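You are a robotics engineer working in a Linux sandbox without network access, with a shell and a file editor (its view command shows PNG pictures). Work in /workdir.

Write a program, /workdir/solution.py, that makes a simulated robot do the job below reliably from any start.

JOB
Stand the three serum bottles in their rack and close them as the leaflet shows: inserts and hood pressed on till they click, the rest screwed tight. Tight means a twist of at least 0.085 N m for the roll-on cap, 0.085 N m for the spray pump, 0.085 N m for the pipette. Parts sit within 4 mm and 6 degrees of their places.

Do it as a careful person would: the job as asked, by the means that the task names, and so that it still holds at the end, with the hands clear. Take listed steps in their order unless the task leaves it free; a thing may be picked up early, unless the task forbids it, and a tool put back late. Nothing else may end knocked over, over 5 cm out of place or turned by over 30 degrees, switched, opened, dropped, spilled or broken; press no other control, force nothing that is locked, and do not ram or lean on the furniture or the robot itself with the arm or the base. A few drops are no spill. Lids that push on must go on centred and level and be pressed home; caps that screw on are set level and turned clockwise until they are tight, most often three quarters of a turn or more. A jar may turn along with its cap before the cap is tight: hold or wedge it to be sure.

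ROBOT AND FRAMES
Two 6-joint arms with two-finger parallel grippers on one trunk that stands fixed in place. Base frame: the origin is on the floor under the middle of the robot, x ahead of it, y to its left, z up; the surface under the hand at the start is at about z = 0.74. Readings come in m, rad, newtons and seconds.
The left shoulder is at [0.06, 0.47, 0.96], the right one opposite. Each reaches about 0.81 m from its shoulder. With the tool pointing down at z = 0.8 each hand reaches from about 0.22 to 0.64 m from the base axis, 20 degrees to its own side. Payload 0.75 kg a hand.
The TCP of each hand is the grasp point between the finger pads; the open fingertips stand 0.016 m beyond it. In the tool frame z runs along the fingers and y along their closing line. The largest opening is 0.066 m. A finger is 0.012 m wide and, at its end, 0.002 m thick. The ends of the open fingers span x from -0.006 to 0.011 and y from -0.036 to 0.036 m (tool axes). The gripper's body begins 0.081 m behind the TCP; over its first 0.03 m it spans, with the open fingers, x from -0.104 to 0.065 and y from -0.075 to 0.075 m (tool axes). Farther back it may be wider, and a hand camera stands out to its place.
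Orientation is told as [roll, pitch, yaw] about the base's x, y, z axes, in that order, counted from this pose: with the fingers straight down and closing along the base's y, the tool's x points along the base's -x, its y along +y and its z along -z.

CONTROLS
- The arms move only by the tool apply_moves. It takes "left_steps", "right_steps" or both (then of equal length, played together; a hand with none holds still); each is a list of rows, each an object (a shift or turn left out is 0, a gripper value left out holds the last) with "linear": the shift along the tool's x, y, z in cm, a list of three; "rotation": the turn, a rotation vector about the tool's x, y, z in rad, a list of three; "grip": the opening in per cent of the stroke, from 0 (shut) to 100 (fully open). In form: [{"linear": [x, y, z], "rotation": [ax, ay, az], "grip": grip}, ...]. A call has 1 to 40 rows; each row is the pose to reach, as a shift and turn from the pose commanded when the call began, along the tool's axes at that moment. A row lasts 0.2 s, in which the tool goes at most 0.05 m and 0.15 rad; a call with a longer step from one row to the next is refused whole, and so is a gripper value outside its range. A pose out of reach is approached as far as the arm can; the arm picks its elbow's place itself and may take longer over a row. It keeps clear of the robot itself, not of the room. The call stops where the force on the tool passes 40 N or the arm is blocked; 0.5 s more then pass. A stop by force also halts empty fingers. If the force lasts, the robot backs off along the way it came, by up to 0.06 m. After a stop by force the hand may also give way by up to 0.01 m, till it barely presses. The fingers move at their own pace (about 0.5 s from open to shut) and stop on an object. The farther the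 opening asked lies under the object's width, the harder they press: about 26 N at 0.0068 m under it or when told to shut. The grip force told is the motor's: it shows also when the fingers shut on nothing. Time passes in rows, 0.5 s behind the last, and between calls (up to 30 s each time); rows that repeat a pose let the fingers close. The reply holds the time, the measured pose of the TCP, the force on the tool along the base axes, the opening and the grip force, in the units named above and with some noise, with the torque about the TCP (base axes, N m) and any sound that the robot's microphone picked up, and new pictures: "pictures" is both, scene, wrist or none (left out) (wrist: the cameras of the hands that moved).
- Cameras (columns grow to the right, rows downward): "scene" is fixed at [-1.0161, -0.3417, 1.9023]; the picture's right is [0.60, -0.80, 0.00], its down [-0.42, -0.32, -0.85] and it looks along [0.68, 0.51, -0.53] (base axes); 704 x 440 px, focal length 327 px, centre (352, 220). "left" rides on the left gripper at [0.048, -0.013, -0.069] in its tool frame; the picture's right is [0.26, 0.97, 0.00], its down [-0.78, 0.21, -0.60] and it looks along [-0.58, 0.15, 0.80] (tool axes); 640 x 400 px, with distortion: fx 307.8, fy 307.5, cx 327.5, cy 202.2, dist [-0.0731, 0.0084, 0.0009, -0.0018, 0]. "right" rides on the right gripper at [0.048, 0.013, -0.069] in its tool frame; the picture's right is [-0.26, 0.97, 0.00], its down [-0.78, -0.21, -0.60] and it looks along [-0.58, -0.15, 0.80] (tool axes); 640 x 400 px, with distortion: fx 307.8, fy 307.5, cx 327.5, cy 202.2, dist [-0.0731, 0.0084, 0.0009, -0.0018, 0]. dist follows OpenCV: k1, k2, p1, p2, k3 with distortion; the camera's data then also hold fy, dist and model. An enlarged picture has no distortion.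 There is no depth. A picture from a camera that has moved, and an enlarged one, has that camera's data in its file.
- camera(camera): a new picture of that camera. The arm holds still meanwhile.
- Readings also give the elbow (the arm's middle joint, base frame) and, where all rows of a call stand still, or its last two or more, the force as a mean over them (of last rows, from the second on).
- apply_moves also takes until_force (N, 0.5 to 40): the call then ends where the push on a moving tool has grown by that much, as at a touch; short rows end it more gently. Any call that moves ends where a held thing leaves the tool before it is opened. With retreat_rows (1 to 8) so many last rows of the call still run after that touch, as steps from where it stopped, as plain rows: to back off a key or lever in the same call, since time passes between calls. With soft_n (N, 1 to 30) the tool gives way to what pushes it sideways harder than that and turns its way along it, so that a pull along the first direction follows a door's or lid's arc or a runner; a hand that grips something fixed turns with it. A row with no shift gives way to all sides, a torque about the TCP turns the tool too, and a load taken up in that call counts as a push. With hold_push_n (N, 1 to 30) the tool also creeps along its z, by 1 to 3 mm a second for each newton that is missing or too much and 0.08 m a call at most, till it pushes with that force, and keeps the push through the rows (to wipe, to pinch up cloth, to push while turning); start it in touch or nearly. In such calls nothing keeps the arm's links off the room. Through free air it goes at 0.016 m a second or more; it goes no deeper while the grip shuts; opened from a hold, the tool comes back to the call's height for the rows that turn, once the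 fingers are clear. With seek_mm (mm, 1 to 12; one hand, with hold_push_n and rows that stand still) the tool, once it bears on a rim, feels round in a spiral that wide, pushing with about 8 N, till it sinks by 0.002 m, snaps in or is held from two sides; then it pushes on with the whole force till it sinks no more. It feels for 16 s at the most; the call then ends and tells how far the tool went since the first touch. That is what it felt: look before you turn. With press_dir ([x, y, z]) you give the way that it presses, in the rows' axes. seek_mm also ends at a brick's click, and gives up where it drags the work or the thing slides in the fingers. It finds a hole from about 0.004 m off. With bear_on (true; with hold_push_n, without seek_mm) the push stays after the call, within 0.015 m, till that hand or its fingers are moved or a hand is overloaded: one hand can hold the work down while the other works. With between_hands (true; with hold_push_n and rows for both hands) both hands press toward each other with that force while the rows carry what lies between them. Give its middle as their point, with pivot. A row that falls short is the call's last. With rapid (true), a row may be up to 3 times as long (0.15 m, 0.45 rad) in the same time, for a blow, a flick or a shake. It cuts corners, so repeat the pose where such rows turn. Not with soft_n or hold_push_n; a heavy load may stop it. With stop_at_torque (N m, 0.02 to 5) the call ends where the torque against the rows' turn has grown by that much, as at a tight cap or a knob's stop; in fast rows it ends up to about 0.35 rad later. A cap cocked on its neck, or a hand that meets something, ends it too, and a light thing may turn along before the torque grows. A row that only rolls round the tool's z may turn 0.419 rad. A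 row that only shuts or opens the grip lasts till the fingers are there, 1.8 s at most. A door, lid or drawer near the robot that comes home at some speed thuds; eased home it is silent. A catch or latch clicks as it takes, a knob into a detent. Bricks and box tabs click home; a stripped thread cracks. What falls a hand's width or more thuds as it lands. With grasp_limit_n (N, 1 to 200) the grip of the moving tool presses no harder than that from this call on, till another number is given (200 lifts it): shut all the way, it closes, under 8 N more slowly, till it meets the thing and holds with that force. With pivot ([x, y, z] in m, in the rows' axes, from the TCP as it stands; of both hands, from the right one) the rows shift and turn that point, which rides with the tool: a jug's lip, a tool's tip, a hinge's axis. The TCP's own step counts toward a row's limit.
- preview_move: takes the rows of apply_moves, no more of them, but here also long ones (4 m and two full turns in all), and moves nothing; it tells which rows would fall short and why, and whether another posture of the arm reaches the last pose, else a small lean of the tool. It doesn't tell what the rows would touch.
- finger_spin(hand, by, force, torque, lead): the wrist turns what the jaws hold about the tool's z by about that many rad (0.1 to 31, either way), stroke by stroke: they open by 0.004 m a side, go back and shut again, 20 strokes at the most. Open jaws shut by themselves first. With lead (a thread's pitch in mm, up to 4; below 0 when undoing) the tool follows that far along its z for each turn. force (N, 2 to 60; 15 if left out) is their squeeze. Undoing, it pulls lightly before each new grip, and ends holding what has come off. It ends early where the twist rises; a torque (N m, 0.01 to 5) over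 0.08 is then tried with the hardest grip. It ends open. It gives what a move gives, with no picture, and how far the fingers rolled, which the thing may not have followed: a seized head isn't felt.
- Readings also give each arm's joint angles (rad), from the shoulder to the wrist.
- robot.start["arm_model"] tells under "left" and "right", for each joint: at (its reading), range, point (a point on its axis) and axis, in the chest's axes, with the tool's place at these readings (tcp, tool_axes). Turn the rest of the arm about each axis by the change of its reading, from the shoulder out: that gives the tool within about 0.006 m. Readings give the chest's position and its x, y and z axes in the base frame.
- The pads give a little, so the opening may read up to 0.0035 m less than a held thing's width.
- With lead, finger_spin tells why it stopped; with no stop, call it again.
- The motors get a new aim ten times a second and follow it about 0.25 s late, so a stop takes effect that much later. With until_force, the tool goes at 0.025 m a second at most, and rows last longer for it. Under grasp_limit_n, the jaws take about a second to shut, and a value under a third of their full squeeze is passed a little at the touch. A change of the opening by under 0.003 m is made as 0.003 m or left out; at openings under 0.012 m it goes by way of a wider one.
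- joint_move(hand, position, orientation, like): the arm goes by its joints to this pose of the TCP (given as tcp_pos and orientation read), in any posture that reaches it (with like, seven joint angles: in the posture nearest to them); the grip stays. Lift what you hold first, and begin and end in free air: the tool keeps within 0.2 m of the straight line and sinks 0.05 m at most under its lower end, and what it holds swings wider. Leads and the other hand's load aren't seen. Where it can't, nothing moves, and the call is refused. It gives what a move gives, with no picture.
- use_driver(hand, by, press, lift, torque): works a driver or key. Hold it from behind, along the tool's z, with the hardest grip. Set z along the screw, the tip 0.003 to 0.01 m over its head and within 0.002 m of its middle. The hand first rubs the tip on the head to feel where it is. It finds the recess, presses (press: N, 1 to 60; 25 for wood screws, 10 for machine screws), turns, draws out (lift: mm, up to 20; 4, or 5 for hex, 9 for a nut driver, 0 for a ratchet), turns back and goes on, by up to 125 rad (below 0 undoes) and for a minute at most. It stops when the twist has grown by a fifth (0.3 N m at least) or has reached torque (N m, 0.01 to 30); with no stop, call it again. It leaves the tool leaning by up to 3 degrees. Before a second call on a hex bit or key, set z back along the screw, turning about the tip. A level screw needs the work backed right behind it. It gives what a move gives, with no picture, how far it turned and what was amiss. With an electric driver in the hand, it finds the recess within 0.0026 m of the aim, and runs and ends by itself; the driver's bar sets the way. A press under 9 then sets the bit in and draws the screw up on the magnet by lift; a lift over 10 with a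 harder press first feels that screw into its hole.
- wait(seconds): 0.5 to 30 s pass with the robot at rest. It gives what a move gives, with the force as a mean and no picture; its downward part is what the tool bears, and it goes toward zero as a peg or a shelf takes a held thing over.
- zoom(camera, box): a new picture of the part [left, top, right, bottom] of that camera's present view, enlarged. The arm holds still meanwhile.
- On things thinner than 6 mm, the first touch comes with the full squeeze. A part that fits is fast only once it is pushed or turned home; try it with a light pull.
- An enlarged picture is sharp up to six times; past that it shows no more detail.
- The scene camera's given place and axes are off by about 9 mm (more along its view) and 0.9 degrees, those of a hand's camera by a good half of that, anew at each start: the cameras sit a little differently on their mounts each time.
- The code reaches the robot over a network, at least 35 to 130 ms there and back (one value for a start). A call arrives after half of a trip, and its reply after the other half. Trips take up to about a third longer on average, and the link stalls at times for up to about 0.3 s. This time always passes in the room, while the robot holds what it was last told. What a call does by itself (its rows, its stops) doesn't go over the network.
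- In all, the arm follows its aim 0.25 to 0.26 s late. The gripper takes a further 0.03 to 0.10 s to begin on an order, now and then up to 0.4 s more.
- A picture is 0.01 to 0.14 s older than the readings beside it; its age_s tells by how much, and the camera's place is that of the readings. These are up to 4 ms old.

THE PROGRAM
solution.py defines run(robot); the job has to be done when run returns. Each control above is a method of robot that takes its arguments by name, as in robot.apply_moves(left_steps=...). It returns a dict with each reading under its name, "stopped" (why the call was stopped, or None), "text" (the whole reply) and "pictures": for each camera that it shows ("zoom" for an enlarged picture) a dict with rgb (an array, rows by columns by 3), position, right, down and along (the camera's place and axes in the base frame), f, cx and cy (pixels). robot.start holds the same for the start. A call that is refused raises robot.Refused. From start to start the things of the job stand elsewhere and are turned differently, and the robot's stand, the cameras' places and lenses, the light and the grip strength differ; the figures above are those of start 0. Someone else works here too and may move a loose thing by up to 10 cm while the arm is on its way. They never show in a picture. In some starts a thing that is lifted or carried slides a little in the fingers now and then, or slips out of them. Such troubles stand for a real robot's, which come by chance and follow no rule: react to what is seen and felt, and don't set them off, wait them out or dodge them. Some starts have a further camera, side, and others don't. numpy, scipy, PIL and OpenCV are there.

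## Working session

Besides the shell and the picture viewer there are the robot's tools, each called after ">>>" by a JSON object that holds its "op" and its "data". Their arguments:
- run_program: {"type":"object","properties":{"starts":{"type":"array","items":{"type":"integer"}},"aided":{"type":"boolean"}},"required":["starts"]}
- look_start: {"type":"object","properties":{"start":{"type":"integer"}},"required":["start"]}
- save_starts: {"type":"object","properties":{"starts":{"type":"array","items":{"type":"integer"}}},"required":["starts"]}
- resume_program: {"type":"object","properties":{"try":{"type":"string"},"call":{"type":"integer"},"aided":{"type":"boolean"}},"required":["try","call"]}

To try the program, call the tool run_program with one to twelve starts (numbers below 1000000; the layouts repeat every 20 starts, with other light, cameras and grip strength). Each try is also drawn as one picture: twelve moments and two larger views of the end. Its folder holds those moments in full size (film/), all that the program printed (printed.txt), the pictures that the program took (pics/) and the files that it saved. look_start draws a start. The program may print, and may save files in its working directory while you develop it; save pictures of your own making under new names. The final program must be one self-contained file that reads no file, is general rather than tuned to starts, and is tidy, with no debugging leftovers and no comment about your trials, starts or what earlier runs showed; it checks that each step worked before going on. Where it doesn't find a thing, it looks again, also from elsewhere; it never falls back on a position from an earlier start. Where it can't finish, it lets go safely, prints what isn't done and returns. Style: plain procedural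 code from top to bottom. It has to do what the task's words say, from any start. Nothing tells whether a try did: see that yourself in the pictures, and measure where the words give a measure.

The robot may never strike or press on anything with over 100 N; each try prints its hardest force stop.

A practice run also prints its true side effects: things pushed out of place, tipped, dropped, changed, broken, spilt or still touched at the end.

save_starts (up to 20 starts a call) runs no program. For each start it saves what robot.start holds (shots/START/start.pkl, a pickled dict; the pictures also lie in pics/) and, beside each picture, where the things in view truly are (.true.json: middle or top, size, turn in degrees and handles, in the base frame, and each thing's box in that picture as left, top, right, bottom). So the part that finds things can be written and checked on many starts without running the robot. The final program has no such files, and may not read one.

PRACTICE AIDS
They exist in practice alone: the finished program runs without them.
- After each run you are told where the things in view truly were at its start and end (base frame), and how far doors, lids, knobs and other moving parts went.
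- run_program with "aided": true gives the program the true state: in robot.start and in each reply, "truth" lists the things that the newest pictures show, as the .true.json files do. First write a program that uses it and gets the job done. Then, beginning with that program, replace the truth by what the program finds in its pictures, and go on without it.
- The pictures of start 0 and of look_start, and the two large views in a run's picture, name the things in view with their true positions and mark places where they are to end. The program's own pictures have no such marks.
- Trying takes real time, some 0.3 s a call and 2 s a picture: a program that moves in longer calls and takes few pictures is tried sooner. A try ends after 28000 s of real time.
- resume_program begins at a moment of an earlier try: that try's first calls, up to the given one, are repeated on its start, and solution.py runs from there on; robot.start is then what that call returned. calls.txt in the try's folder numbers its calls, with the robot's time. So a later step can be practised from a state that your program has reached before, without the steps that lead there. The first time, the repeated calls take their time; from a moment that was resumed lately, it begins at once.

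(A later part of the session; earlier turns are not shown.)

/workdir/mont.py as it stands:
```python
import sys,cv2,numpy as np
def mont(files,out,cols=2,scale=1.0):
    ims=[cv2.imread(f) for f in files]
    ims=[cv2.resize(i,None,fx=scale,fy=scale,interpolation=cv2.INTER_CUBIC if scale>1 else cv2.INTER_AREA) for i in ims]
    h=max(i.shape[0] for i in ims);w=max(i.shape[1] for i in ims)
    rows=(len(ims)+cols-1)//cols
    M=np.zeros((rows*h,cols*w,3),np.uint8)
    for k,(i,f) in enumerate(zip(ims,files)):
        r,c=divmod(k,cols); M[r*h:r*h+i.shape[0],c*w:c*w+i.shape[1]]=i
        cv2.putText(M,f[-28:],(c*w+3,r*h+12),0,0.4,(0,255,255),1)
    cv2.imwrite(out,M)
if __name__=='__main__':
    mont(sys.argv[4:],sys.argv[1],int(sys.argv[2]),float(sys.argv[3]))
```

View /tmp/m.png

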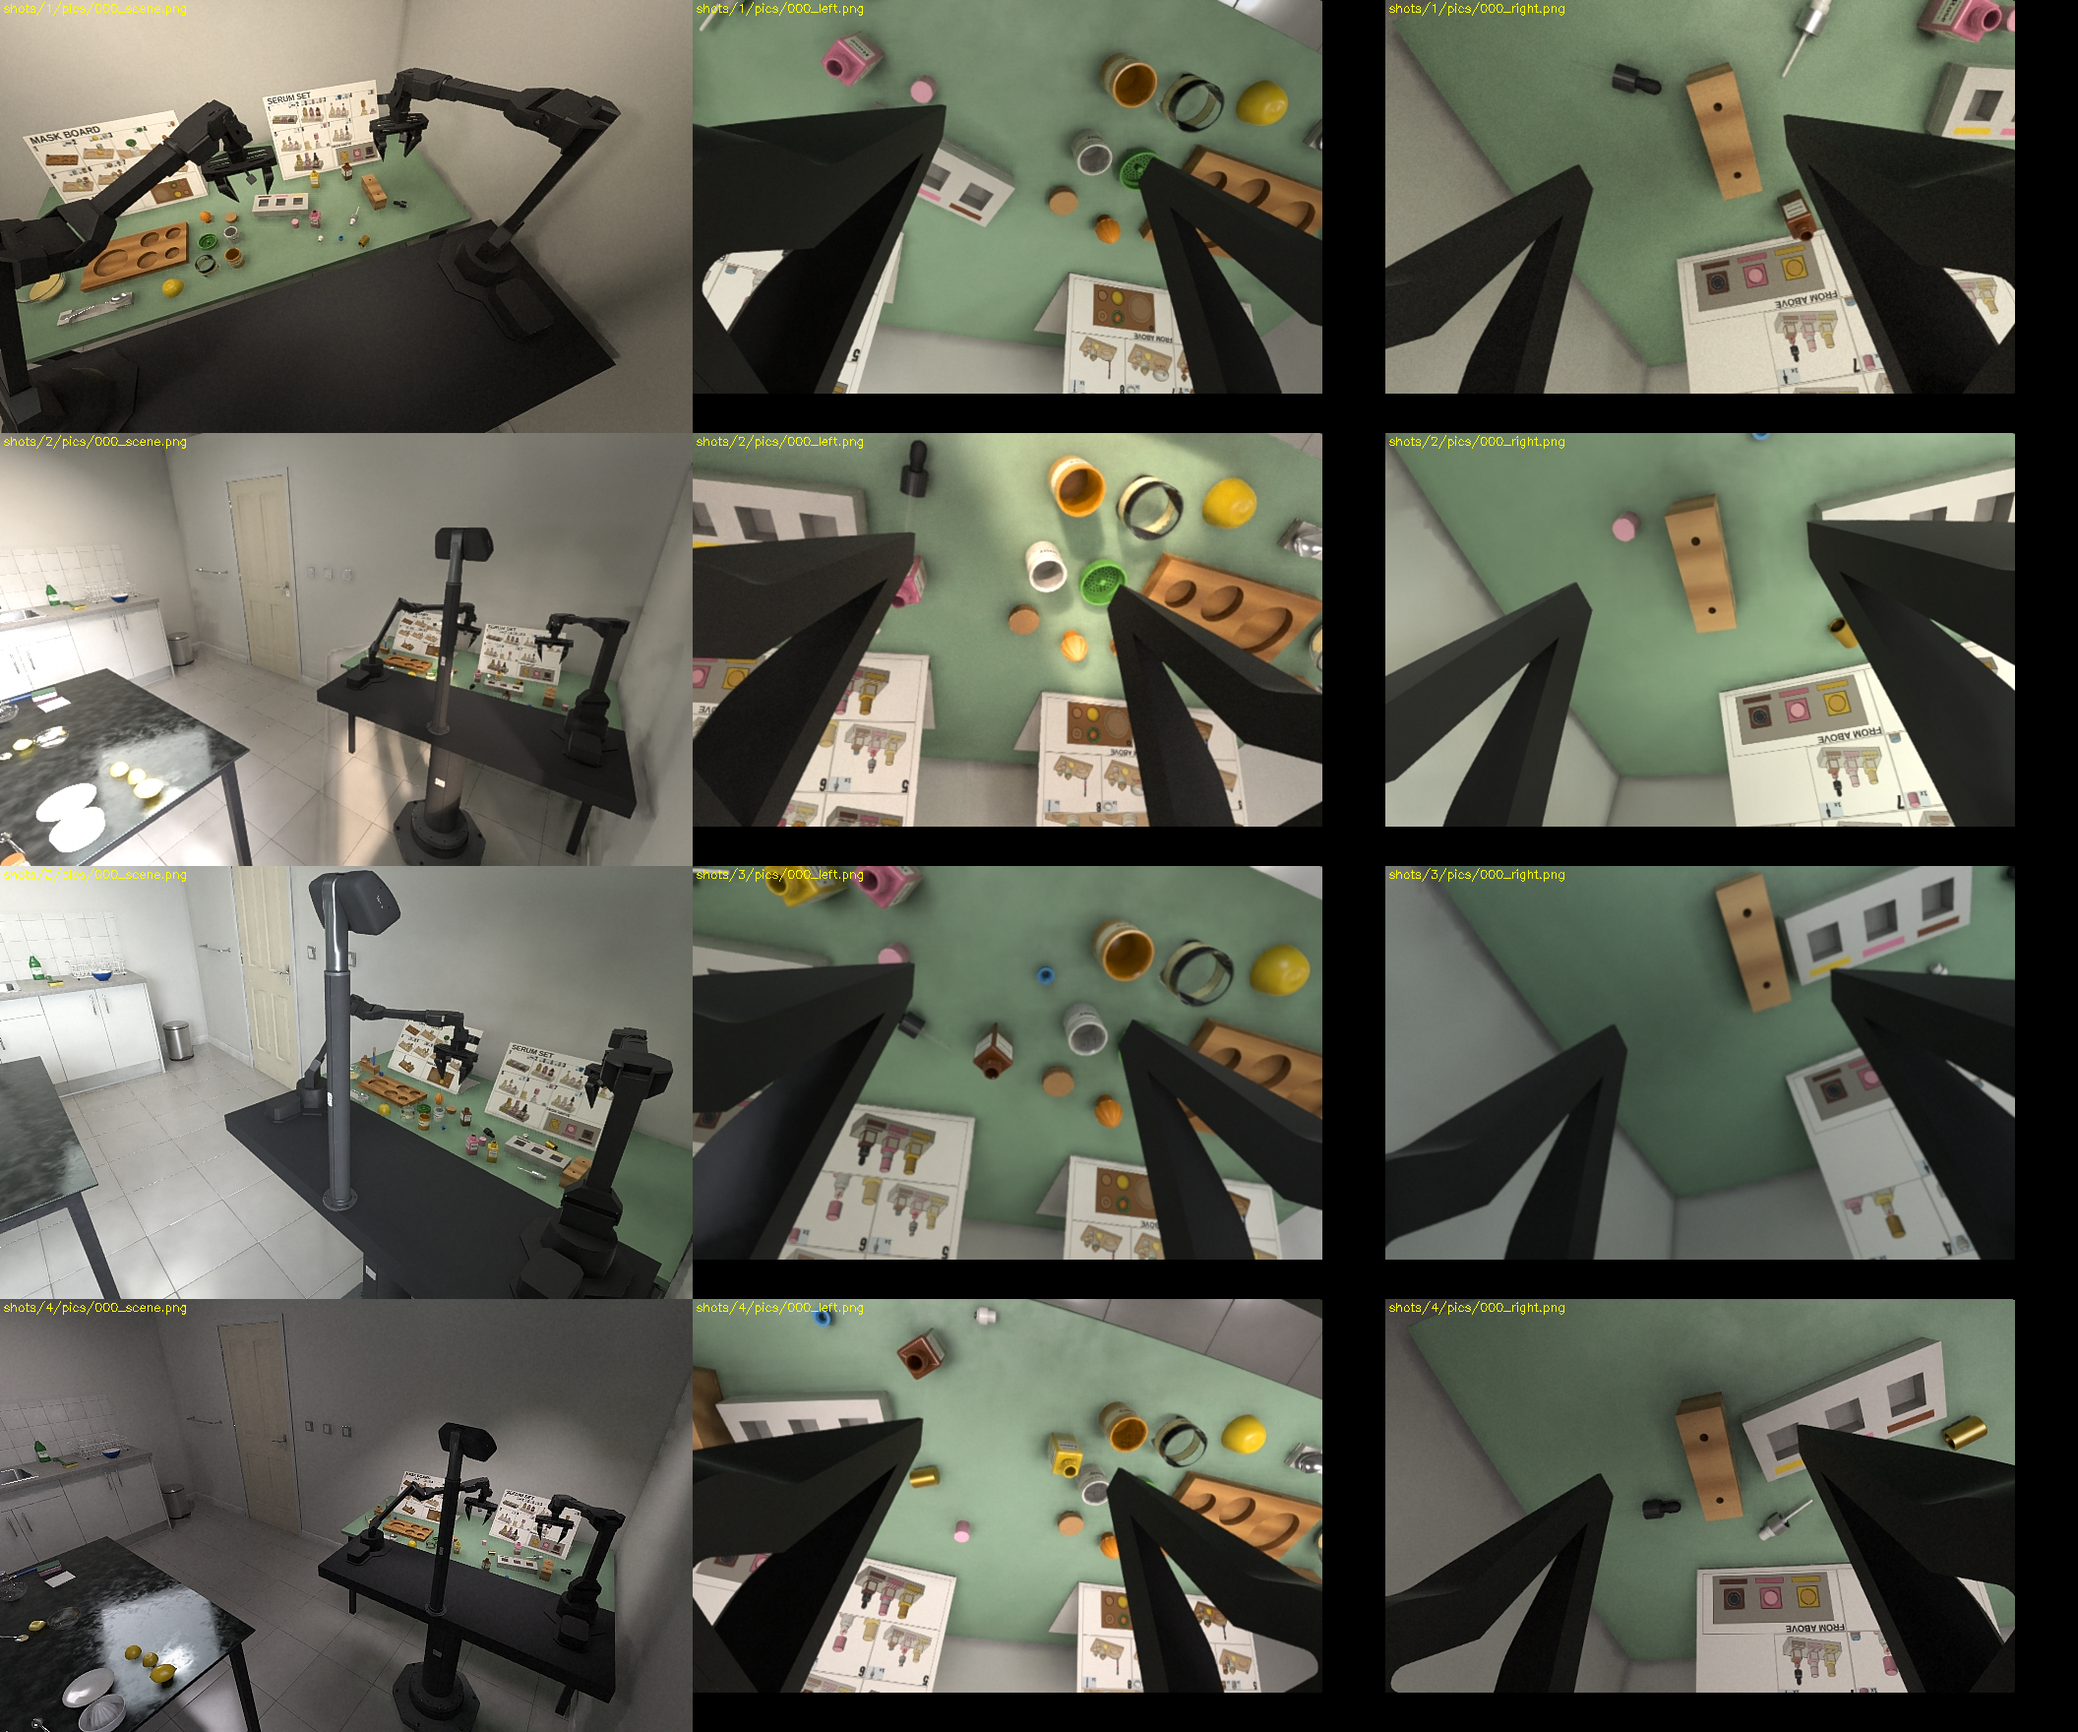

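```bash
cd /workdir; cat > lay.py <<'E'
import json,glob,pickle
N={'bottle rack':'rack','lemon serum bottle':'L','rose serum bottle':'R','turmeric serum bottle':'T','roller ball':'ball','roll-on cap':'cap','spray pump':'pump','pump hood':'hood','neck wiper':'wip','pipette':'pip','pipette block':'blk','serum leaflet':'leaf','honey pot':'honey'}
for s in range(20):
    th={}
    for f in glob.glob(f'shots/{s}/pics/*.true.json'):
        for t in json.load(open(f))['things']: th[t['name']]=t
    st=pickle.load(open(f'shots/{s}/start.pkl','rb'))
    print(s,' '.join(f"{N[n]}({th[n]['centre'][0]*1000:.0f},{th[n]['centre'][1]*1000:.0f},{th[n]['yaw']:.0f}{'/lie' if th[n]['tilt']>45 else ''})" for n in N if n in th), 'z',th['bottle rack']['foot_top_z'][0], st['chest position'])
E
python3 lay.py
cat > solution.py <<'E'
import numpy as np
def run(robot):
    print(robot.start['text'])
    print([m for m in dir(robot) if not m.startswith('_')])
    r=robot.zoom(camera='scene',box=[255,70,405,190])
    print(r['text'])
    r=robot.zoom(camera='scene',box=[265,80,345,140])
    r=robot.zoom(camera='scene',box=[315,75,395,135])
    r=robot.zoom(camera='scene',box=[265,125,345,185])
    r=robot.zoom(camera='scene',box=[315,120,395,180])
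    r=robot.zoom(camera='scene',box=[240,160,420,260])
    print({k:(v if k!='rgb' else v.shape) for k,v in r['pictures']['zoom'].items()})
E
```

```text
0 rack(594,-198,148) L(571,103,-77) R(456,-215,6) T(576,-33,145) ball(435,-260,10/lie) cap(515,-24,141/lie) pump(399,-103,169/lie) hood(403,-329,-41) wip(399,27,-159) pip(653,-415,30/lie) blk(560,-340,-90) honey(450,165,-90) z 0.74 [-0.0, -0.0002, 0.9599]
1 rack(520,-11,73) L(588,-155,-24) R(407,-106,147) T(587,-282,100) ball(342,-102,142/lie) cap(282,-232,-54/lie) pump(389,-242,140/lie) hood(425,-38,159) pip(372,-430,55/lie) blk(460,-340,-90) honey(350,165,-90) z 0.74 [-0.0002, 0.0001, 0.9599]
2 rack(451,-126,95) L(534,-83,173) R(487,18,109) T(312,-164,172) ball(579,-27,48/lie) cap(583,-188,36/lie) pump(310,-57,128/lie) hood(406,-412,-9) wip(347,-268,-7) pip(396,16,176/lie) blk(460,-340,-90) honey(350,165,-90) z 0.74 [0.0002, 0.0001, 0.96]
3 rack(478,-208,93) L(358,-113,-57) R(343,-46,147) T(489,75,-34) ball(572,-126,-150/lie) cap(574,-216,67/lie) pump(378,-240,-82/lie) hood(416,-43,93) wip(398,108,178) pip(494,-12,-115/lie) blk(460,-340,-90) honey(350,165,-90) z 0.74 [-0.0, 0.0001, 0.96]
4 rack(438,-201,103) L(401,107,-173) R(582,-175,-65) T(321,-72,-49) ball(276,-20,99/lie) cap(487,-62,114/lie) pump(571,-267,-55/lie) hood(577,2,-47) wip(312,-182,7) pip(523,-444,87/lie) blk(460,-340,-90) honey(350,165,-90) z 0.74 [-0.0, -0.0, 0.96]
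5 rack(483,-101,-104) L(308,-215,-90) R(583,21,-120) T(473,-263,2) ball(368,-4,139/lie) cap(394,-422,158/lie) pump(341,-118,-133/lie) hood(327,59,-77) wip(383,-211,-8) pip(370,-273,-13/lie) blk(460,-340,-90) honey(350,165,-90) z 0.74 [0.0001, 0.0, 0.96]
6 rack(467,-68,93) L(555,49,-28) R(335,-76,-62) T(385,72,176) cap(463,-238,-102/lie) pump(326,-197,-19/lie) hood(345,-298,-67) pip(434,-474,-74/lie) blk(460,-340,-90) leaf(701,-233,-99) honey(350,165,-90) z 0.74 [0.0, 0.0, 0.96]
7 rack(570,-235,-87) L(440,-201,-62) R(531,57,154) T(592,-5,-41) ball(496,-264,144/lie) cap(417,-457,102/lie) pump(428,-103,-65/lie) hood(671,-231,151) wip(501,-136,101) pip(675,-305,28/lie) blk(560,-390,-90) honey(450,115,-90) z 0.74 [0.0002, 0.0001, 0.9598]
8 rack(479,-215,39) L(324,-143,97) R(524,51,164) T(555,-67,2) ball(348,-354,16/lie) cap(420,64,132/lie) hood(507,-47,-94) pip(424,-62,-141/lie) blk(460,-340,-90) z 0.74 [-0.0001, -0.0001, 0.9599]
9 rack(494,-145,75) L(372,-1,-40) R(321,101,-102) T(329,-79,9) cap(599,-11,-50/lie) pump(610,-331,88/lie) wip(309,20,-2) pip(380,-165,-101/lie) blk(460,-340,-90) honey(350,165,-90) z 0.74 [-0.0, 0.0, 0.9601]
10 rack(460,-244,-106) L(479,-77,-152) R(447,-14,94) T(578,-121,16) ball(455,42,-1/lie) cap(593,-186,122/lie) pump(325,-293,133/lie) hood(289,-177,-58) wip(385,-96,149) pip(315,-393,13/lie) blk(460,-390,-90) honey(350,115,-90) z 0.74 [0.0001, -0.0001, 0.9601]
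11 rack(487,-223,-90) L(311,-248,-148) R(466,-30,88) T(322,-124,174) ball(399,-26,-15/lie) cap(574,-383,-55/lie) pump(584,-139,53/lie) hood(352,-372,-31) wip(370,-243,-146) pip(591,-275,-94/lie) blk(460,-440,-90) honey(350,65,-90) z 0.74 [-0.0, 0.0, 0.96]
12 rack(566,-173,82) L(422,101,71) R(464,-31,75) T(324,-13,-37) cap(545,1,-139/lie) pump(407,-130,27/lie) hood(474,56,152) pip(403,-40,-65/lie) blk(460,-340,-90) honey(350,165,-90) z 0.74 [-0.0002, -0.0001, 0.96]
13 rack(470,-170,-90) L(346,-404,173) R(550,-19,-32) T(367,-184,-89) ball(337,20,174/lie) cap(553,-157,-8/lie) pump(377,-277,2/lie) hood(565,-309,110) pip(291,-260,-72/lie) blk(460,-340,-90) honey(350,165,-90) z 0.74 [0.0001, 0.0001, 0.9599]
14 rack(623,-153,116) L(647,-17,-96) R(460,86,-35) T(616,82,-51) ball(415,29,-115/lie) cap(486,29,163/lie) pump(461,-252,153/lie) hood(647,-392,20) wip(474,-106,4) pip(405,-35,2/lie) blk(560,-340,-90) honey(450,165,-90) z 0.74 [-0.0, 0.0002, 0.96]
15 rack(483,-123,-85) L(402,33,77) R(350,-248,102) T(518,48,39) ball(297,1,-121/lie) cap(530,-275,-117/lie) pump(368,-130,58/lie) hood(324,-327,76) pip(326,-385,8/lie) blk(460,-340,-90) honey(350,165,-90) z 0.74 [0.0001, 0.0001, 0.96]
16 rack(471,-193,-92) L(321,-41,-89) R(460,46,27) T(564,-36,-17) ball(591,-210,-44/lie) cap(395,-113,-26/lie) pump(320,-242,-41/lie) hood(599,-148,-92) wip(410,-35,128) pip(449,-450,122/lie) blk(460,-340,-90) honey(350,165,-90) z 0.74 [-0.0001, 0.0001, 0.96]
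17 rack(498,-195,-180) L(536,-100,70) R(434,-78,113) T(315,-174,-17) ball(313,-98,-145/lie) cap(427,-450,115/lie) pump(340,-239,169/lie) hood(439,13,-54) wip(291,50,-169) pip(516,-15,93/lie) blk(460,-340,-90) honey(350,165,-90) z 0.74 [0.0, -0.0001, 0.9599]
18 rack(468,55,178) L(308,-312,-6) R(382,-136,46) T(360,-31,40) cap(466,-166,160/lie) pump(302,-202,137/lie) hood(452,-103,-47) wip(395,-263,-124) pip(516,-244,29/lie) blk(410,-340,-90) honey(300,165,-90) z 0.74 [0.0, 0.0, 0.9599]
19 rack(470,-220,-90) L(434,-64,53) R(513,-6,110) T(379,-157,-64) ball(429,24,134/lie) cap(545,-323,114/lie) hood(577,-204,-36) wip(325,-62,-54) pip(366,-504,-57/lie) blk(460,-390,-90) honey(350,115,-90) z 0.74 [0.0001, 0.0001, 0.9601]
```

>>> {"op": "run_program", "data": {"starts": [1], "aided": true}}

```text
start 1: the program ran to its end; ended at 0 s after 6 calls; force stops 0; side effects: none; picture: runs/002_start1/film.png
truly, at the start (base frame, m): bottle rack middle [0.52, -0.011, 0.757], turned 73.0 degrees; lemon serum bottle middle [0.588, -0.155, 0.776], turned -24.0 degrees; rose serum bottle middle [0.407, -0.106, 0.776], turned 147.0 degrees; turmeric serum bottle middle [0.587, -0.282, 0.776], turned 100.0 degrees; roller ball middle [0.342, -0.102, 0.749], turned 142.0 degrees; roll-on cap middle [0.282, -0.232, 0.753], turned -54.0 degrees; spray pump middle [0.389, -0.242, 0.753], turned 140.0 degrees; pump hood middle [0.425, -0.038, 0.753], turned 159.0 degrees; pipette middle [0.372, -0.43, 0.753], turned 55.0 degrees; pipette block middle [0.46, -0.34, 0.766], turned -90.0 degrees; honey pot middle [0.35, 0.165, 0.766], turned -90.0 degrees; flour pot middle [0.44, 0.165, 0.763], turned -90.0 degrees; juice beaker middle [0.35, 0.245, 0.765],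 turned -90.0 degrees; cork stopper middle [0.525, 0.165, 0.75], turned -90.0 degrees; strainer middle [0.45, 0.245, 0.75], turned -90.0 degrees; reamer cone middle [0.55, 0.245, 0.764], turned -90.0 degrees
truly, at the end (base frame, m): bottle rack middle [0.52, -0.011, 0.757], turned 73.0 degrees; lemon serum bottle middle [0.588, -0.155, 0.776], turned -24.0 degrees; rose serum bottle middle [0.407, -0.106, 0.776], turned 147.0 degrees; turmeric serum bottle middle [0.587, -0.282, 0.776], turned 100.0 degrees; roller ball middle [0.342, -0.102, 0.749], turned 142.0 degrees; roll-on cap middle [0.282, -0.232, 0.753], turned -54.0 degrees; spray pump middle [0.389, -0.242, 0.753], turned 140.0 degrees; pump hood middle [0.425, -0.038, 0.753], turned 159.0 degrees; neck wiper middle [0.32, -0.166, 0.746], turned 10.0 degrees; pipette middle [0.372, -0.43, 0.753], turned 55.0 degrees; pipette block middle [0.46, -0.34, 0.766], turned -90.0 degrees; honey pot middle [0.35, 0.165, 0.766], turned -90.0 degrees; flour pot middle [0.44, 0.165, 0.763], turned -90.0 degrees; juice beaker middle [0.35, 0.245, 0.765], turned -90.0 degrees; cork stopper middle [0.525, 0.165, 0.75], turned -90.0 degrees; strainer middle [0.45, 0.245, 0.75], turned -90.0 degrees
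t: 0.0
left_tcp_pos: [0.3491, 0.0459, 1.0209]
left_orientation: [0.014, 0.011, -0.005]
left_ft_force: [-0.6, 0.6, -0.6]
left_torque: [0.01, 0.0, 0.02]
left_grip_width: 0.0659
left_gripper_force: 0.1
left_joint angles: [0.972, 0.611, 0.0, 0.796, 0.002, 1.754, 0.967]
left_elbow: [0.1852, 0.2869, 1.1709]
right_tcp_pos: [0.3816, -0.3497, 1.0008]
right_orientation: [-0.004, 0.011, 0.001]
right_ft_force: [0.0, 0.7, 0.1]
right_torque: [0.0, 0.02, -0.01]
right_grip_width: 0.0659
right_gripper_force: 0.0
right_joint angles: [0.358, -0.026, 0.0, 1.801, 0.0, 1.377, 0.354]
right_elbow: [0.109, -0.452, 1.2609]
chest position: [-0.0002, 0.0001, 0.9599]
chest axes: [[1.0, 0.0, 0.0], [0.0, 1.0, 0.0], [0.0, 0.0, 1.0]]
head pan, tilt: [-0.323, 0.911]
['Refused', 'start']
3.67 times; it has an f, cx and cy of its own
{'position': array([-0.1285, -0.0262,  1.4891]), 'right': array([-0.3172, -0.9484,  0.    ]), 'down': array([-0.749 ,  0.2505, -0.6133]), 'along': array([ 0.5817, -0.1945, -0.7898]), 'f': 1063.3, 'cx': 438.0, 'cy': 259.1, 'age_s': 0.082, 'rgb': (440, 704, 3)}
```

```bash
cd /workdir; ls runs/002_start1 runs/002_start1/pics; cat runs/002_start1/calls.txt; python3 mont.py /tmp/m.png 2 1 runs/002_start1/pics/*zoom.png
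```

```text
runs/002_start1:
calls.txt
film
film.png
pics
printed.txt
solution.py

runs/002_start1/pics:
000_left.json
000_left.png
000_right.json
000_right.png
000_scene.json
000_scene.png
000_side.json
000_side.png
001_zoom.json
001_zoom.png
002_zoom.json
002_zoom.png
003_zoom.json
003_zoom.png
004_zoom.json
004_zoom.png
005_zoom.json
005_zoom.png
006_zoom.json
006_zoom.png
1 0.1 s zoom
2 0.1 s zoom
3 0.2 s zoom
4 0.3 s zoom
5 0.3 s zoom
6 0.4 s zoom
```

View /tmp/m.png

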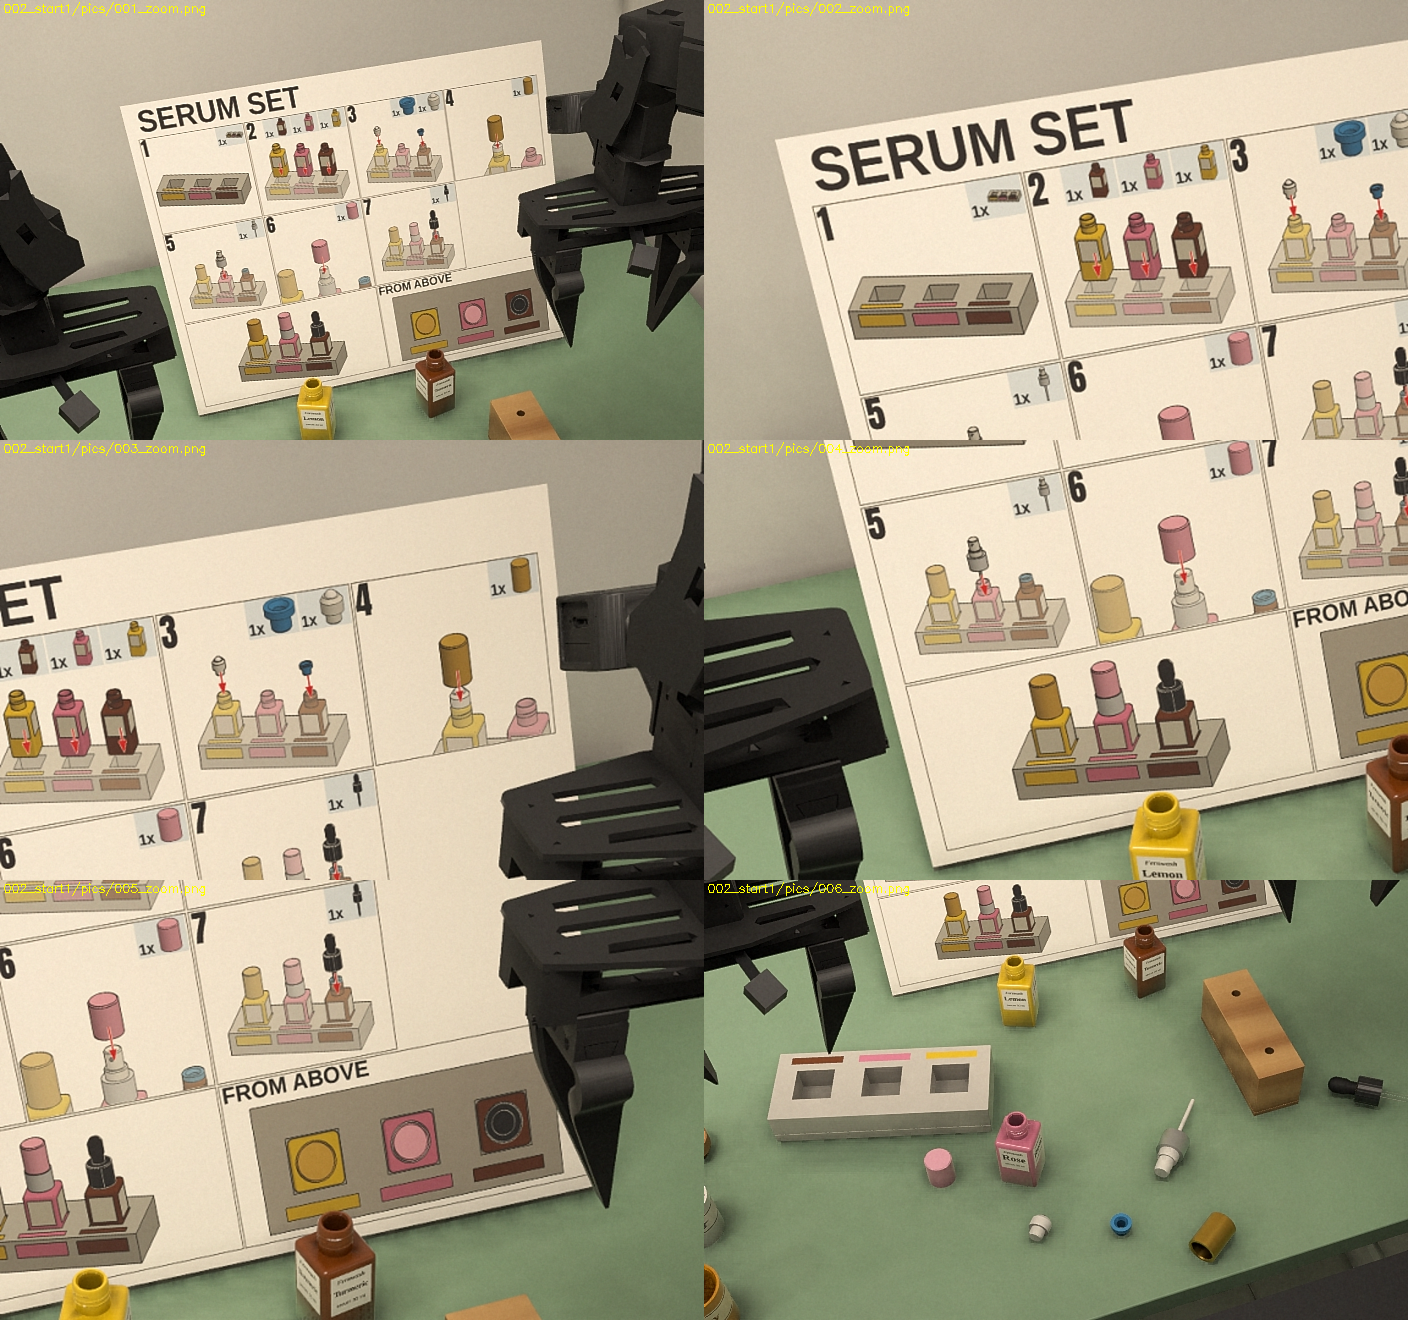

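```bash
mkdir -p /workdir/dev; cd /workdir
cat > dev/base0.py <<'E'
import numpy as np, pickle, time
from scipy.spatial.transform import Rotation as Rot
R0=np.diag([-1.,1,-1])
LOG=[]
def rpy2R(o): return Rot.from_euler('xyz',o).as_matrix()@R0
def R2rpy(R): return Rot.from_matrix(R@R0).as_euler('xyz')
def rv(v): return Rot.from_rotvec(v).as_matrix()
def lg(R): return Rot.from_matrix(R).as_rotvec()
G={}
def call(name,tag=None,**kw):
    r=getattr(G['robot'],name)(**kw)
    rr={k:v for k,v in r.items() if k!='pictures'}
    rr['pictures']={c:{k:v for k,v in p.items() if k!='rgb'} for c,p in (r.get('pictures') or {}).items()}
    LOG.append((name,tag,kw,rr))
    for k,v in r.items(): G[k]=v
    return r
def pose(h): return np.array(G[h+'_tcp_pos']),rpy2R(G[h+'_orientation'])
def save(): pickle.dump(LOG,open('log.pkl','wb'))
def init(robot):
    G['robot']=robot; G.update(robot.start); LOG.append(('start',None,{},{k:v for k,v in robot.start.items() if k!='pictures'}))
def rel(h,dp,dr=(0,0,0),n=None,grip=None,hold=0,tag=None,**kw):
    p,R=pose(h); l=R.T@np.array(dp,float); a=R.T@np.array(dr,float)
    n=n or max(1,int(np.ceil(max(np.linalg.norm(l)/0.03,np.linalg.norm(a)/0.12))))
    rows=[{'linear':list(l*100*k/n),'rotation':list(a*k/n)} for k in range(1,n+1)]
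    rows+= [dict(rows[-1]) for _ in range(hold)]
    if grip is not None:
        for r in rows: r['grip']=grip
    return call('apply_moves',tag=tag,**{h+'_steps':rows},**kw)
def goto(h,pt,Rt,it=1,**kw):
    for i in range(it):
        p,R=pose(h); r=rel(h,np.array(pt)-p,lg(Rt@R.T),**(kw if i==it-1 else {}))
    return r
def toolR(yaw,pitch=0,roll=0): return rv([0,0,yaw])@rv([0,pitch,0])@rv([roll,0,0])@R0
CAM={'right':(np.array([0.048,0.013,-0.069]),np.array([-0.58,-0.15,0.80])),'left':(np.array([0.048,-0.013,-0.069]),np.array([-0.58,0.15,0.80]))}
E
cat dev/base0.py > solution.py; cat >> solution.py <<'E'
def run(robot):
    init(robot)
    h='right'
    rack=np.array([0.478,-0.208,0.774])
    t0=time.time()
    r=rel(h,[0,0,0.0],grip=100,pictures='wrist'); print(r['text'])
    k=0
    for yaw,pitch,roll,d in [(0,0,0,.22),(0.5,0,0,.22),(1.0,0,0,.22),(1.57,0,0,.22),(2.3,0,0,.22),(1.57,0,0,.18),(0.5,0,0,.18),(0,0,0,.18),(-0.7,0,0,.2),(-1.57,0,0,.2),(-0.7,0,0,.2),(0,0,0,.22),(0,0.3,0,.22),(0,0,0,.22),(0,-0.3,0,.22),(0,-0.6,0,.22),(0.5,-0.6,0,.22),(0.5,0,0.4,.22),(0.5,0,0,.22),(0.5,0,-0.4,.22),(0.5,0,0,.22),(0.5,0,0,.3)]:
        R=toolR(yaw,pitch,roll)
        c,a=CAM[h]
        dirv=R@np.array([-0.25,-0.05,0.97]); dirv/=np.linalg.norm(dirv)
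        p=rack-dirv*d-R@c
        r=goto(h,p,R,it=1,pictures='wrist',tag='view')
        pp,RR=pose(h)
        print(k,np.round((pp-p)*1000,1),np.round(np.degrees(lg(RR@R.T)),1),r['stopped'],round(time.time()-t0,1)); k+=1
    # small steps
    p0,_=pose(h)
    for ax in range(3):
        out=[]
        for s in [1,1,1,1,1,1,1,1,-1,-1,-1,-1,-1,-1,-1,-1]:
            v=np.zeros(3); v[ax]=s*0.001
            rel(h,v,tag='small'); out.append(np.round((pose(h)[0]-p0)*1000,1).tolist())
        print(ax,out)
    print(time.time()-t0)
    r=call('preview_move',right_steps=[{'linear':[-40,0,0]}]); print(r['text'])
    save()
E
```

```text
(no output)
```

>>> {"op": "run_program", "data": {"starts": [3], "aided": true}}

```text
start 3: the program ran to its end; ended at 75 s after 72 calls; force stops 0; side effects: none; picture: runs/003_start3/film.png
truly, at the start (base frame, m): bottle rack middle [0.478, -0.208, 0.757], turned 93.0 degrees; lemon serum bottle middle [0.358, -0.113, 0.776], turned -57.0 degrees; rose serum bottle middle [0.343, -0.046, 0.776], turned 147.0 degrees; turmeric serum bottle middle [0.489, 0.075, 0.776], turned -34.0 degrees; roller ball middle [0.572, -0.126, 0.749], turned -150.0 degrees; roll-on cap middle [0.574, -0.216, 0.753], turned 67.0 degrees; spray pump middle [0.378, -0.24, 0.753], turned -82.0 degrees; pump hood middle [0.416, -0.043, 0.753], turned 93.0 degrees; neck wiper middle [0.398, 0.108, 0.746], turned 178.0 degrees; pipette middle [0.494, -0.012, 0.753], turned -115.0 degrees; honey pot middle [0.35, 0.165, 0.766], turned -90.0 degrees; flour pot middle [0.44, 0.165, 0.763], turned -90.0 degrees; pipette block middle [0.46, -0.34, 0.766], turned -90.0 degrees; juice beaker middle [0.35, 0.245, 0.765], turned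 -90.0 degrees; cork stopper middle [0.525, 0.165, 0.75], turned -90.0 degrees; strainer middle [0.45, 0.245, 0.75], turned -90.0 degrees
truly, at the end (base frame, m): bottle rack middle [0.478, -0.208, 0.757], turned 93.0 degrees; lemon serum bottle middle [0.358, -0.113, 0.776], turned -57.0 degrees; rose serum bottle middle [0.343, -0.046, 0.776], turned 147.0 degrees; turmeric serum bottle middle [0.489, 0.075, 0.776], turned -34.0 degrees; roller ball middle [0.572, -0.126, 0.749], turned -150.0 degrees; roll-on cap middle [0.574, -0.216, 0.753], turned 67.0 degrees; spray pump middle [0.378, -0.24, 0.753], turned -82.0 degrees; pump hood middle [0.416, -0.043, 0.753], turned 93.0 degrees; neck wiper middle [0.398, 0.108, 0.746], turned 178.0 degrees; pipette middle [0.494, -0.012, 0.753], turned -115.0 degrees; honey pot middle [0.35, 0.165, 0.766], turned -90.0 degrees; pipette block middle [0.46, -0.34, 0.766], turned -90.0 degrees; flour pot middle [0.44, 0.165, 0.763], turned -90.0 degrees; juice beaker middle [0.35, 0.245, 0.765], turned -90.0 degrees; cork stopper middle [0.525, 0.165, 0.75], turned -90.0 degrees; strainer middle [0.45, 0.245, 0.75], turned -90.0 degrees
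rientation: [-0.005, 0.014, 0.002]
right_ft_force: [-0.7, -0.5, -0.5]
right_mean force: [0.12, -0.12, 0.15]
right_torque: [-0.06, 0.05, 0.04]
right_grip_width: 0.066
right_gripper_force: 0.1
right_joint angles: [0.267, 0.012, 0.0, 1.651, 0.0, 1.496, 0.264]
right_elbow: [0.121, -0.4531, 1.259]
right joints allow a turn about the tool's z of: [2.793, -3.316]
chest position: [-0.0, 0.0001, 0.96]
chest axes: [[1.0, 0.0, 0.0], [0.0, 1.0, 0.0], [0.0, 0.0, 1.0]]
0 [-1.7 -2.   0. ] [-0.5  0.3  0. ] None 2.3
1 [ 1.   1.  -0.3] [ 0.1 -0.2 -0.6] None 3.5
2 [-0.6  1.1  0.5] [ 0.1 -0.3  0.3] None 4.7
3 [ 0.1  0.2 -0.2] [0.  0.  0.1] None 5.9
4 [ 0.1 -1.1  0.3] [-0.1  0.1  0.1] None 7.3
5 [4.4 0.3 4.4] [ 0.3 -0.4  0.1] None 8.7
6 [-2.1  1.3 -6.1] [-0.2  0.5  0.1] None 10.3
7 [-1.  -0.4 -7.9] [-0.4  0.9  0.3] None 11.5
8 [ 0.8 -2.5 -2. ] [-0.   0.2 -0.5] None 12.8
9 [-2.6 -1.5 -0.7] [-0.2  0.2  0.1] None 14.4
10 [-1.7  2.2  0.7] [-0.1 -0.1  0. ] None 15.8
11 [-0.3  0.4 -2.8] [-0.2  0.2 -0.2] None 17.1
12 [ 2.8 -0.2 14.6] [ 0.7 -1.6  0.1] None 18.1
13 [ 1.4  1.2 -7.9] [-0.1  1.5  0.2] None 19.1
14 [ 0.2 -1.6  1.6] [-0.  -0.6 -0.2] None 20.1
15 [ 1.2 -0.2  1.7] [-0.  -0.2 -0.2] None 21.1
16 [-1.7  1.8  0.1] [-0.  -0.   0.6] None 22.3
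17 [-2.  -2.2  3.7] [ 0.4 -0.4 -0.3] None 23.6
18 [-1.1  1.6 -9.8] [-0.3  1.3  0.3] None 24.7
19 [ 0.4 -0.7  9.6] [ 0.4 -0.9  0.2] None 25.8
20 [ 3.2 -1.5 -8.9] [-0.9 -0.  -0.6] None 26.9
21 [-0.9 -1.5 -3.1] [-0.1  0.5  0.1] None 27.8
0 [[-0.2, 0.4, 1.4], [0.8, 1.0, 3.4], [1.1, 1.2, 4.5], [1.6, 1.4, 5.6], [2.3, 1.7, 7.4], [4.1, 1.7, 10.7], [4.5, 1.6, 11.2], [5.0, 1.7, 12.2], [5.1, 1.7, 12.2], [5.2, 1.8, 12.2], [5.2, 1.7, 12.1], [5.1, 1.2, 11.1], [4.2, 0.9, 9.7], [3.8, 0.6, 8.7], [2.6, 1.4, 7.2], [2.3, 1.3, 7.0]]
1 [[0.7, 2.4, 5.7], [0.2, 3.2, 5.5], [0.1, 3.3, 5.7], [-0.3, 4.1, 6.2], [-1.2, 5.2, 6.1], [-1.4, 5.7, 6.2], [-1.1, 6.7, 7.4], [-1.0, 7.4, 8.8], [-1.1, 7.7, 8.9], [-1.0, 7.7, 9.0], [-1.0, 7.7, 9.1], [-0.6, 7.0, 9.2], [-0.3, 6.4, 9.2], [-0.3, 5.6, 8.2], [-0.3, 5.1, 8.1], [0.0, 3.9, 7.6]]
2 [[-0.2, 3.8, 7.4], [-0.3, 3.7, 7.4], [-0.5, 3.5, 7.5], [-0.8, 3.5, 7.6], [-1.1, 2.0, 7.8], [-1.6, 1.6, 8.1], [-1.5, 1.8, 9.4], [-1.5, 1.8, 9.7], [-1.4, 1.7, 10.0], [-1.4, 1.7, 10.2], [-1.0, 2.0, 10.4], [-0.4, 2.4, 10.7], [0.0, 2.6, 10.5], [-0.3, 2.7, 9.6], [-0.2, 2.8, 9.1], [-0.1, 2.6, 7.9]]
47.256383657455444
right hand would fall short: row 1 (row 1: the arm is stretched; short by 0.31 m and 0.0 rad; no clear posture reaches the last pose from here)
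```

```bash
cd /workdir; ls runs/003_start3 runs/003_start3/pics | head -30 | tr '\n' ' '; python3 mont.py /tmp/m.png 3 0.9 runs/003_start3/pics/0{02,04,05,07,11,17}_right.png; head -c 1500 runs/003_start3/printed.txt
```

```text
runs/003_start3: calls.txt film film.png log.pkl pics printed.txt solution.py  runs/003_start3/pics: 000_left.json 000_left.png 000_right.json 000_right.png 000_scene.json 000_scene.png 001_right.json 001_right.png 002_right.json 002_right.png 003_right.json 003_right.png 004_right.json 004_right.png 006_right.json 006_right.png 007_right.json 007_right.png 008_right.json 008_right.png t: 0.8
left_tcp_pos: [0.3461, 0.0668, 0.9855]
left_orientation: [0.012, 0.007, -0.005]
left_ft_force: [1.5, -2.9, 0.5]
left_mean force: [2.47, -3.18, 0.9]
left_torque: [0.09, -0.04, 0.01]
left_grip_width: 0.066
left_gripper_force: 0.1
left_joint angles: [0.955, 0.504, 0.0, 1.094, 0.0, 1.557, 0.948]
left_elbow: [0.1741, 0.3089, 1.1941]
right_tcp_pos: [0.4062, -0.3758, 1.0322]
right_orientation: [-0.005, 0.014, 0.002]
right_ft_force: [-0.7, -0.5, -0.5]
right_mean force: [0.12, -0.12, 0.15]
right_torque: [-0.06, 0.05, 0.04]
right_grip_width: 0.066
right_gripper_force: 0.1
right_joint angles: [0.267, 0.012, 0.0, 1.651, 0.0, 1.496, 0.264]
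right_elbow: [0.121, -0.4531, 1.259]
right joints allow a turn about the tool's z of: [2.793, -3.316]
chest position: [-0.0, 0.0001, 0.96]
chest axes: [[1.0, 0.0, 0.0], [0.0, 1.0, 0.0], [0.0, 0.0, 1.0]]
0 [-1.7 -2.   0. ] [-0.5  0.3  0. ] None 2.3
1 [ 1.   1.  -0.3] [ 0.1 -0.2 -0.6] None 3.5
2 [-0.6  1.1  0.5] [ 0.1 -0.3  0.3] None 4.7
3 [ 0.1  0.2 -0.2] [0.  0.  0.1] None 5.9
4 [ 0.1 -1.1  0.3] [-0.1  0.1  0.1] None 7.3
5 [4.4 0.3 4.4] [ 0.3 -0.4  0.1] None 8.7
6 [-2.1  1.3 -6.1] [-0.2  0.5  0.1] None 10.3
7 [-1.  -0.4 -7.9] [-0.4  0.9  0.3] None 11.5
8 [ 0.8 -2.5 -2. ] [-0.   0.2 -0.5] None 12.8
9 [-2.6 -1.5 -0.7] [-0.2  0.2  0.1] None 14.4
10 [-1.7  2.2  0.7] [-0.1 -0.1  0. ] None 15.8
11 [-0.3  0.4 -2.8] [-0.2  0.2 -0.2] None 17.1
12 [ 2.8 -0.2 14.6] [ 0.7 -1.6  0.1] None 18.1
13 [ 1.4  1.2 -7.9] [-0.1  1.5  0.2] None 19.1
14 [ 0.2 -1.6  1.6][ WARN:0@0.024] global loadsave.cpp:275 findDecoder imread_('runs/003_start3/pics/005_right.png'): can't open/read file: check file path/integrity
[ WARN:0@0.039] global loadsave.cpp:275 findDecoder imread_('runs/003_start3/pics/017_right.png'): can't open/read file: check file path/integrity
Traceback (most recent call last):
  File "/workdir/mont.py", line 13, in <module>
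    mont(sys.argv[4:],sys.argv[1],int(sys.argv[2]),float(sys.argv[3]))
    ~~~~^^^^^^^^^^^^^^^^^^^^^^^^^^^^^^^^^^^^^^^^^^^^^^^^^^^^^^^^^^^^^^
  File "/workdir/mont.py", line 4, in mont
    ims=[cv2.resize(i,None,fx=scale,fy=scale,interpolation=cv2.INTER_CUBIC if scale>1 else cv2.INTER_AREA) for i in ims]
         ~~~~~~~~~~^^^^^^^^^^^^^^^^^^^^^^^^^^^^^^^^^^^^^^^^^^^^^^^^^^^^^^^^^^^^^^^^^^^^^^^^^^^^^^^^^^^^^^^
cv2.error: OpenCV(4.12.0) /io/opencv/modules/imgproc/src/resize.cpp:4208: error: (-215:Assertion failed) !ssize.empty() in function 'resize'
```

View /tmp/m.png

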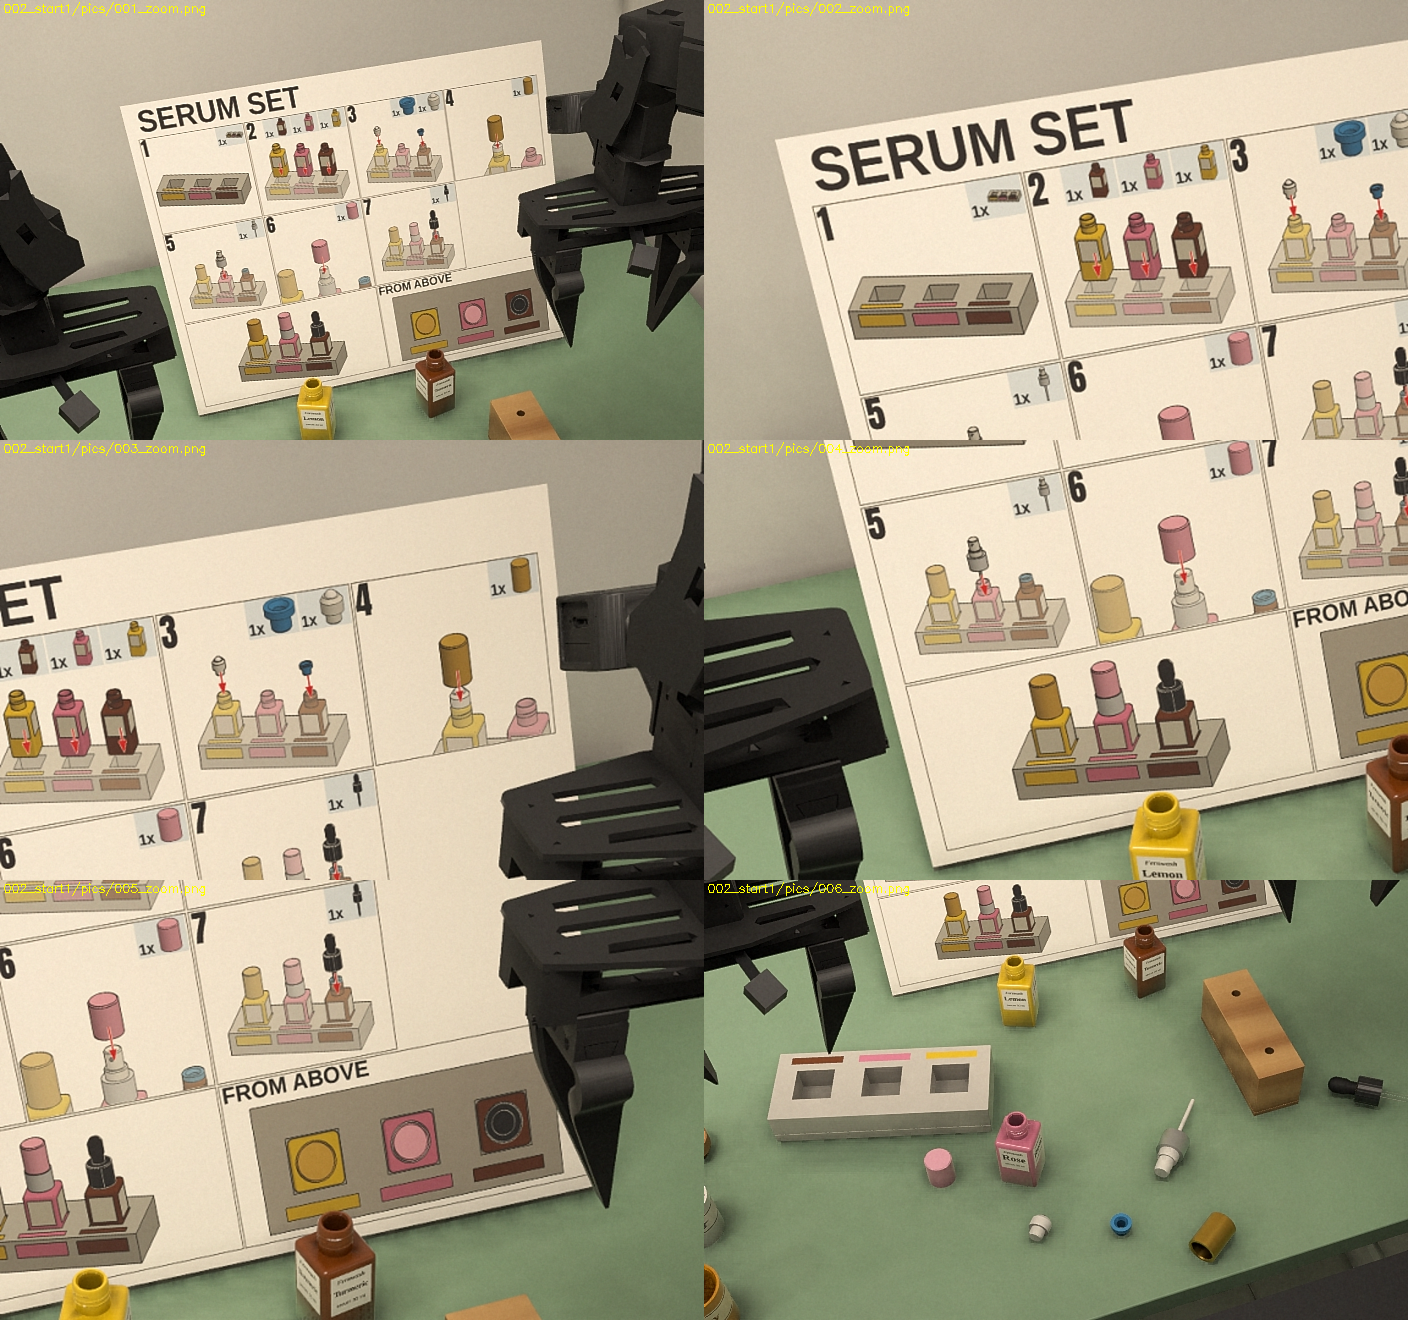

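```bash
cd /workdir; ls runs/003_start3/pics/*.png | xargs -n1 basename | tr '\n' ' '; df -h /workdir /tmp; rm /tmp/m.png; python3 mont.py /tmp/m.png 3 0.9 runs/003_start3/pics/0{02,04,06,08,11,18}_right.png
```

```text
000_left.png 000_right.png 000_scene.png 001_right.png 002_right.png 003_right.png 004_right.png 006_right.png 007_right.png 008_right.png 010_right.png 011_right.png 012_right.png 014_right.png 015_right.png 016_right.png 018_right.png 019_right.png 020_right.png 021_right.png 022_right.png 024_right.png 025_right.png 026_right.png 027_right.png 029_right.png Filesystem      Size  Used Avail Use% Mounted on
/dev/vda        252G  1.5G   80G   2% /
/dev/vda        252G  1.5G   80G   2% /
```

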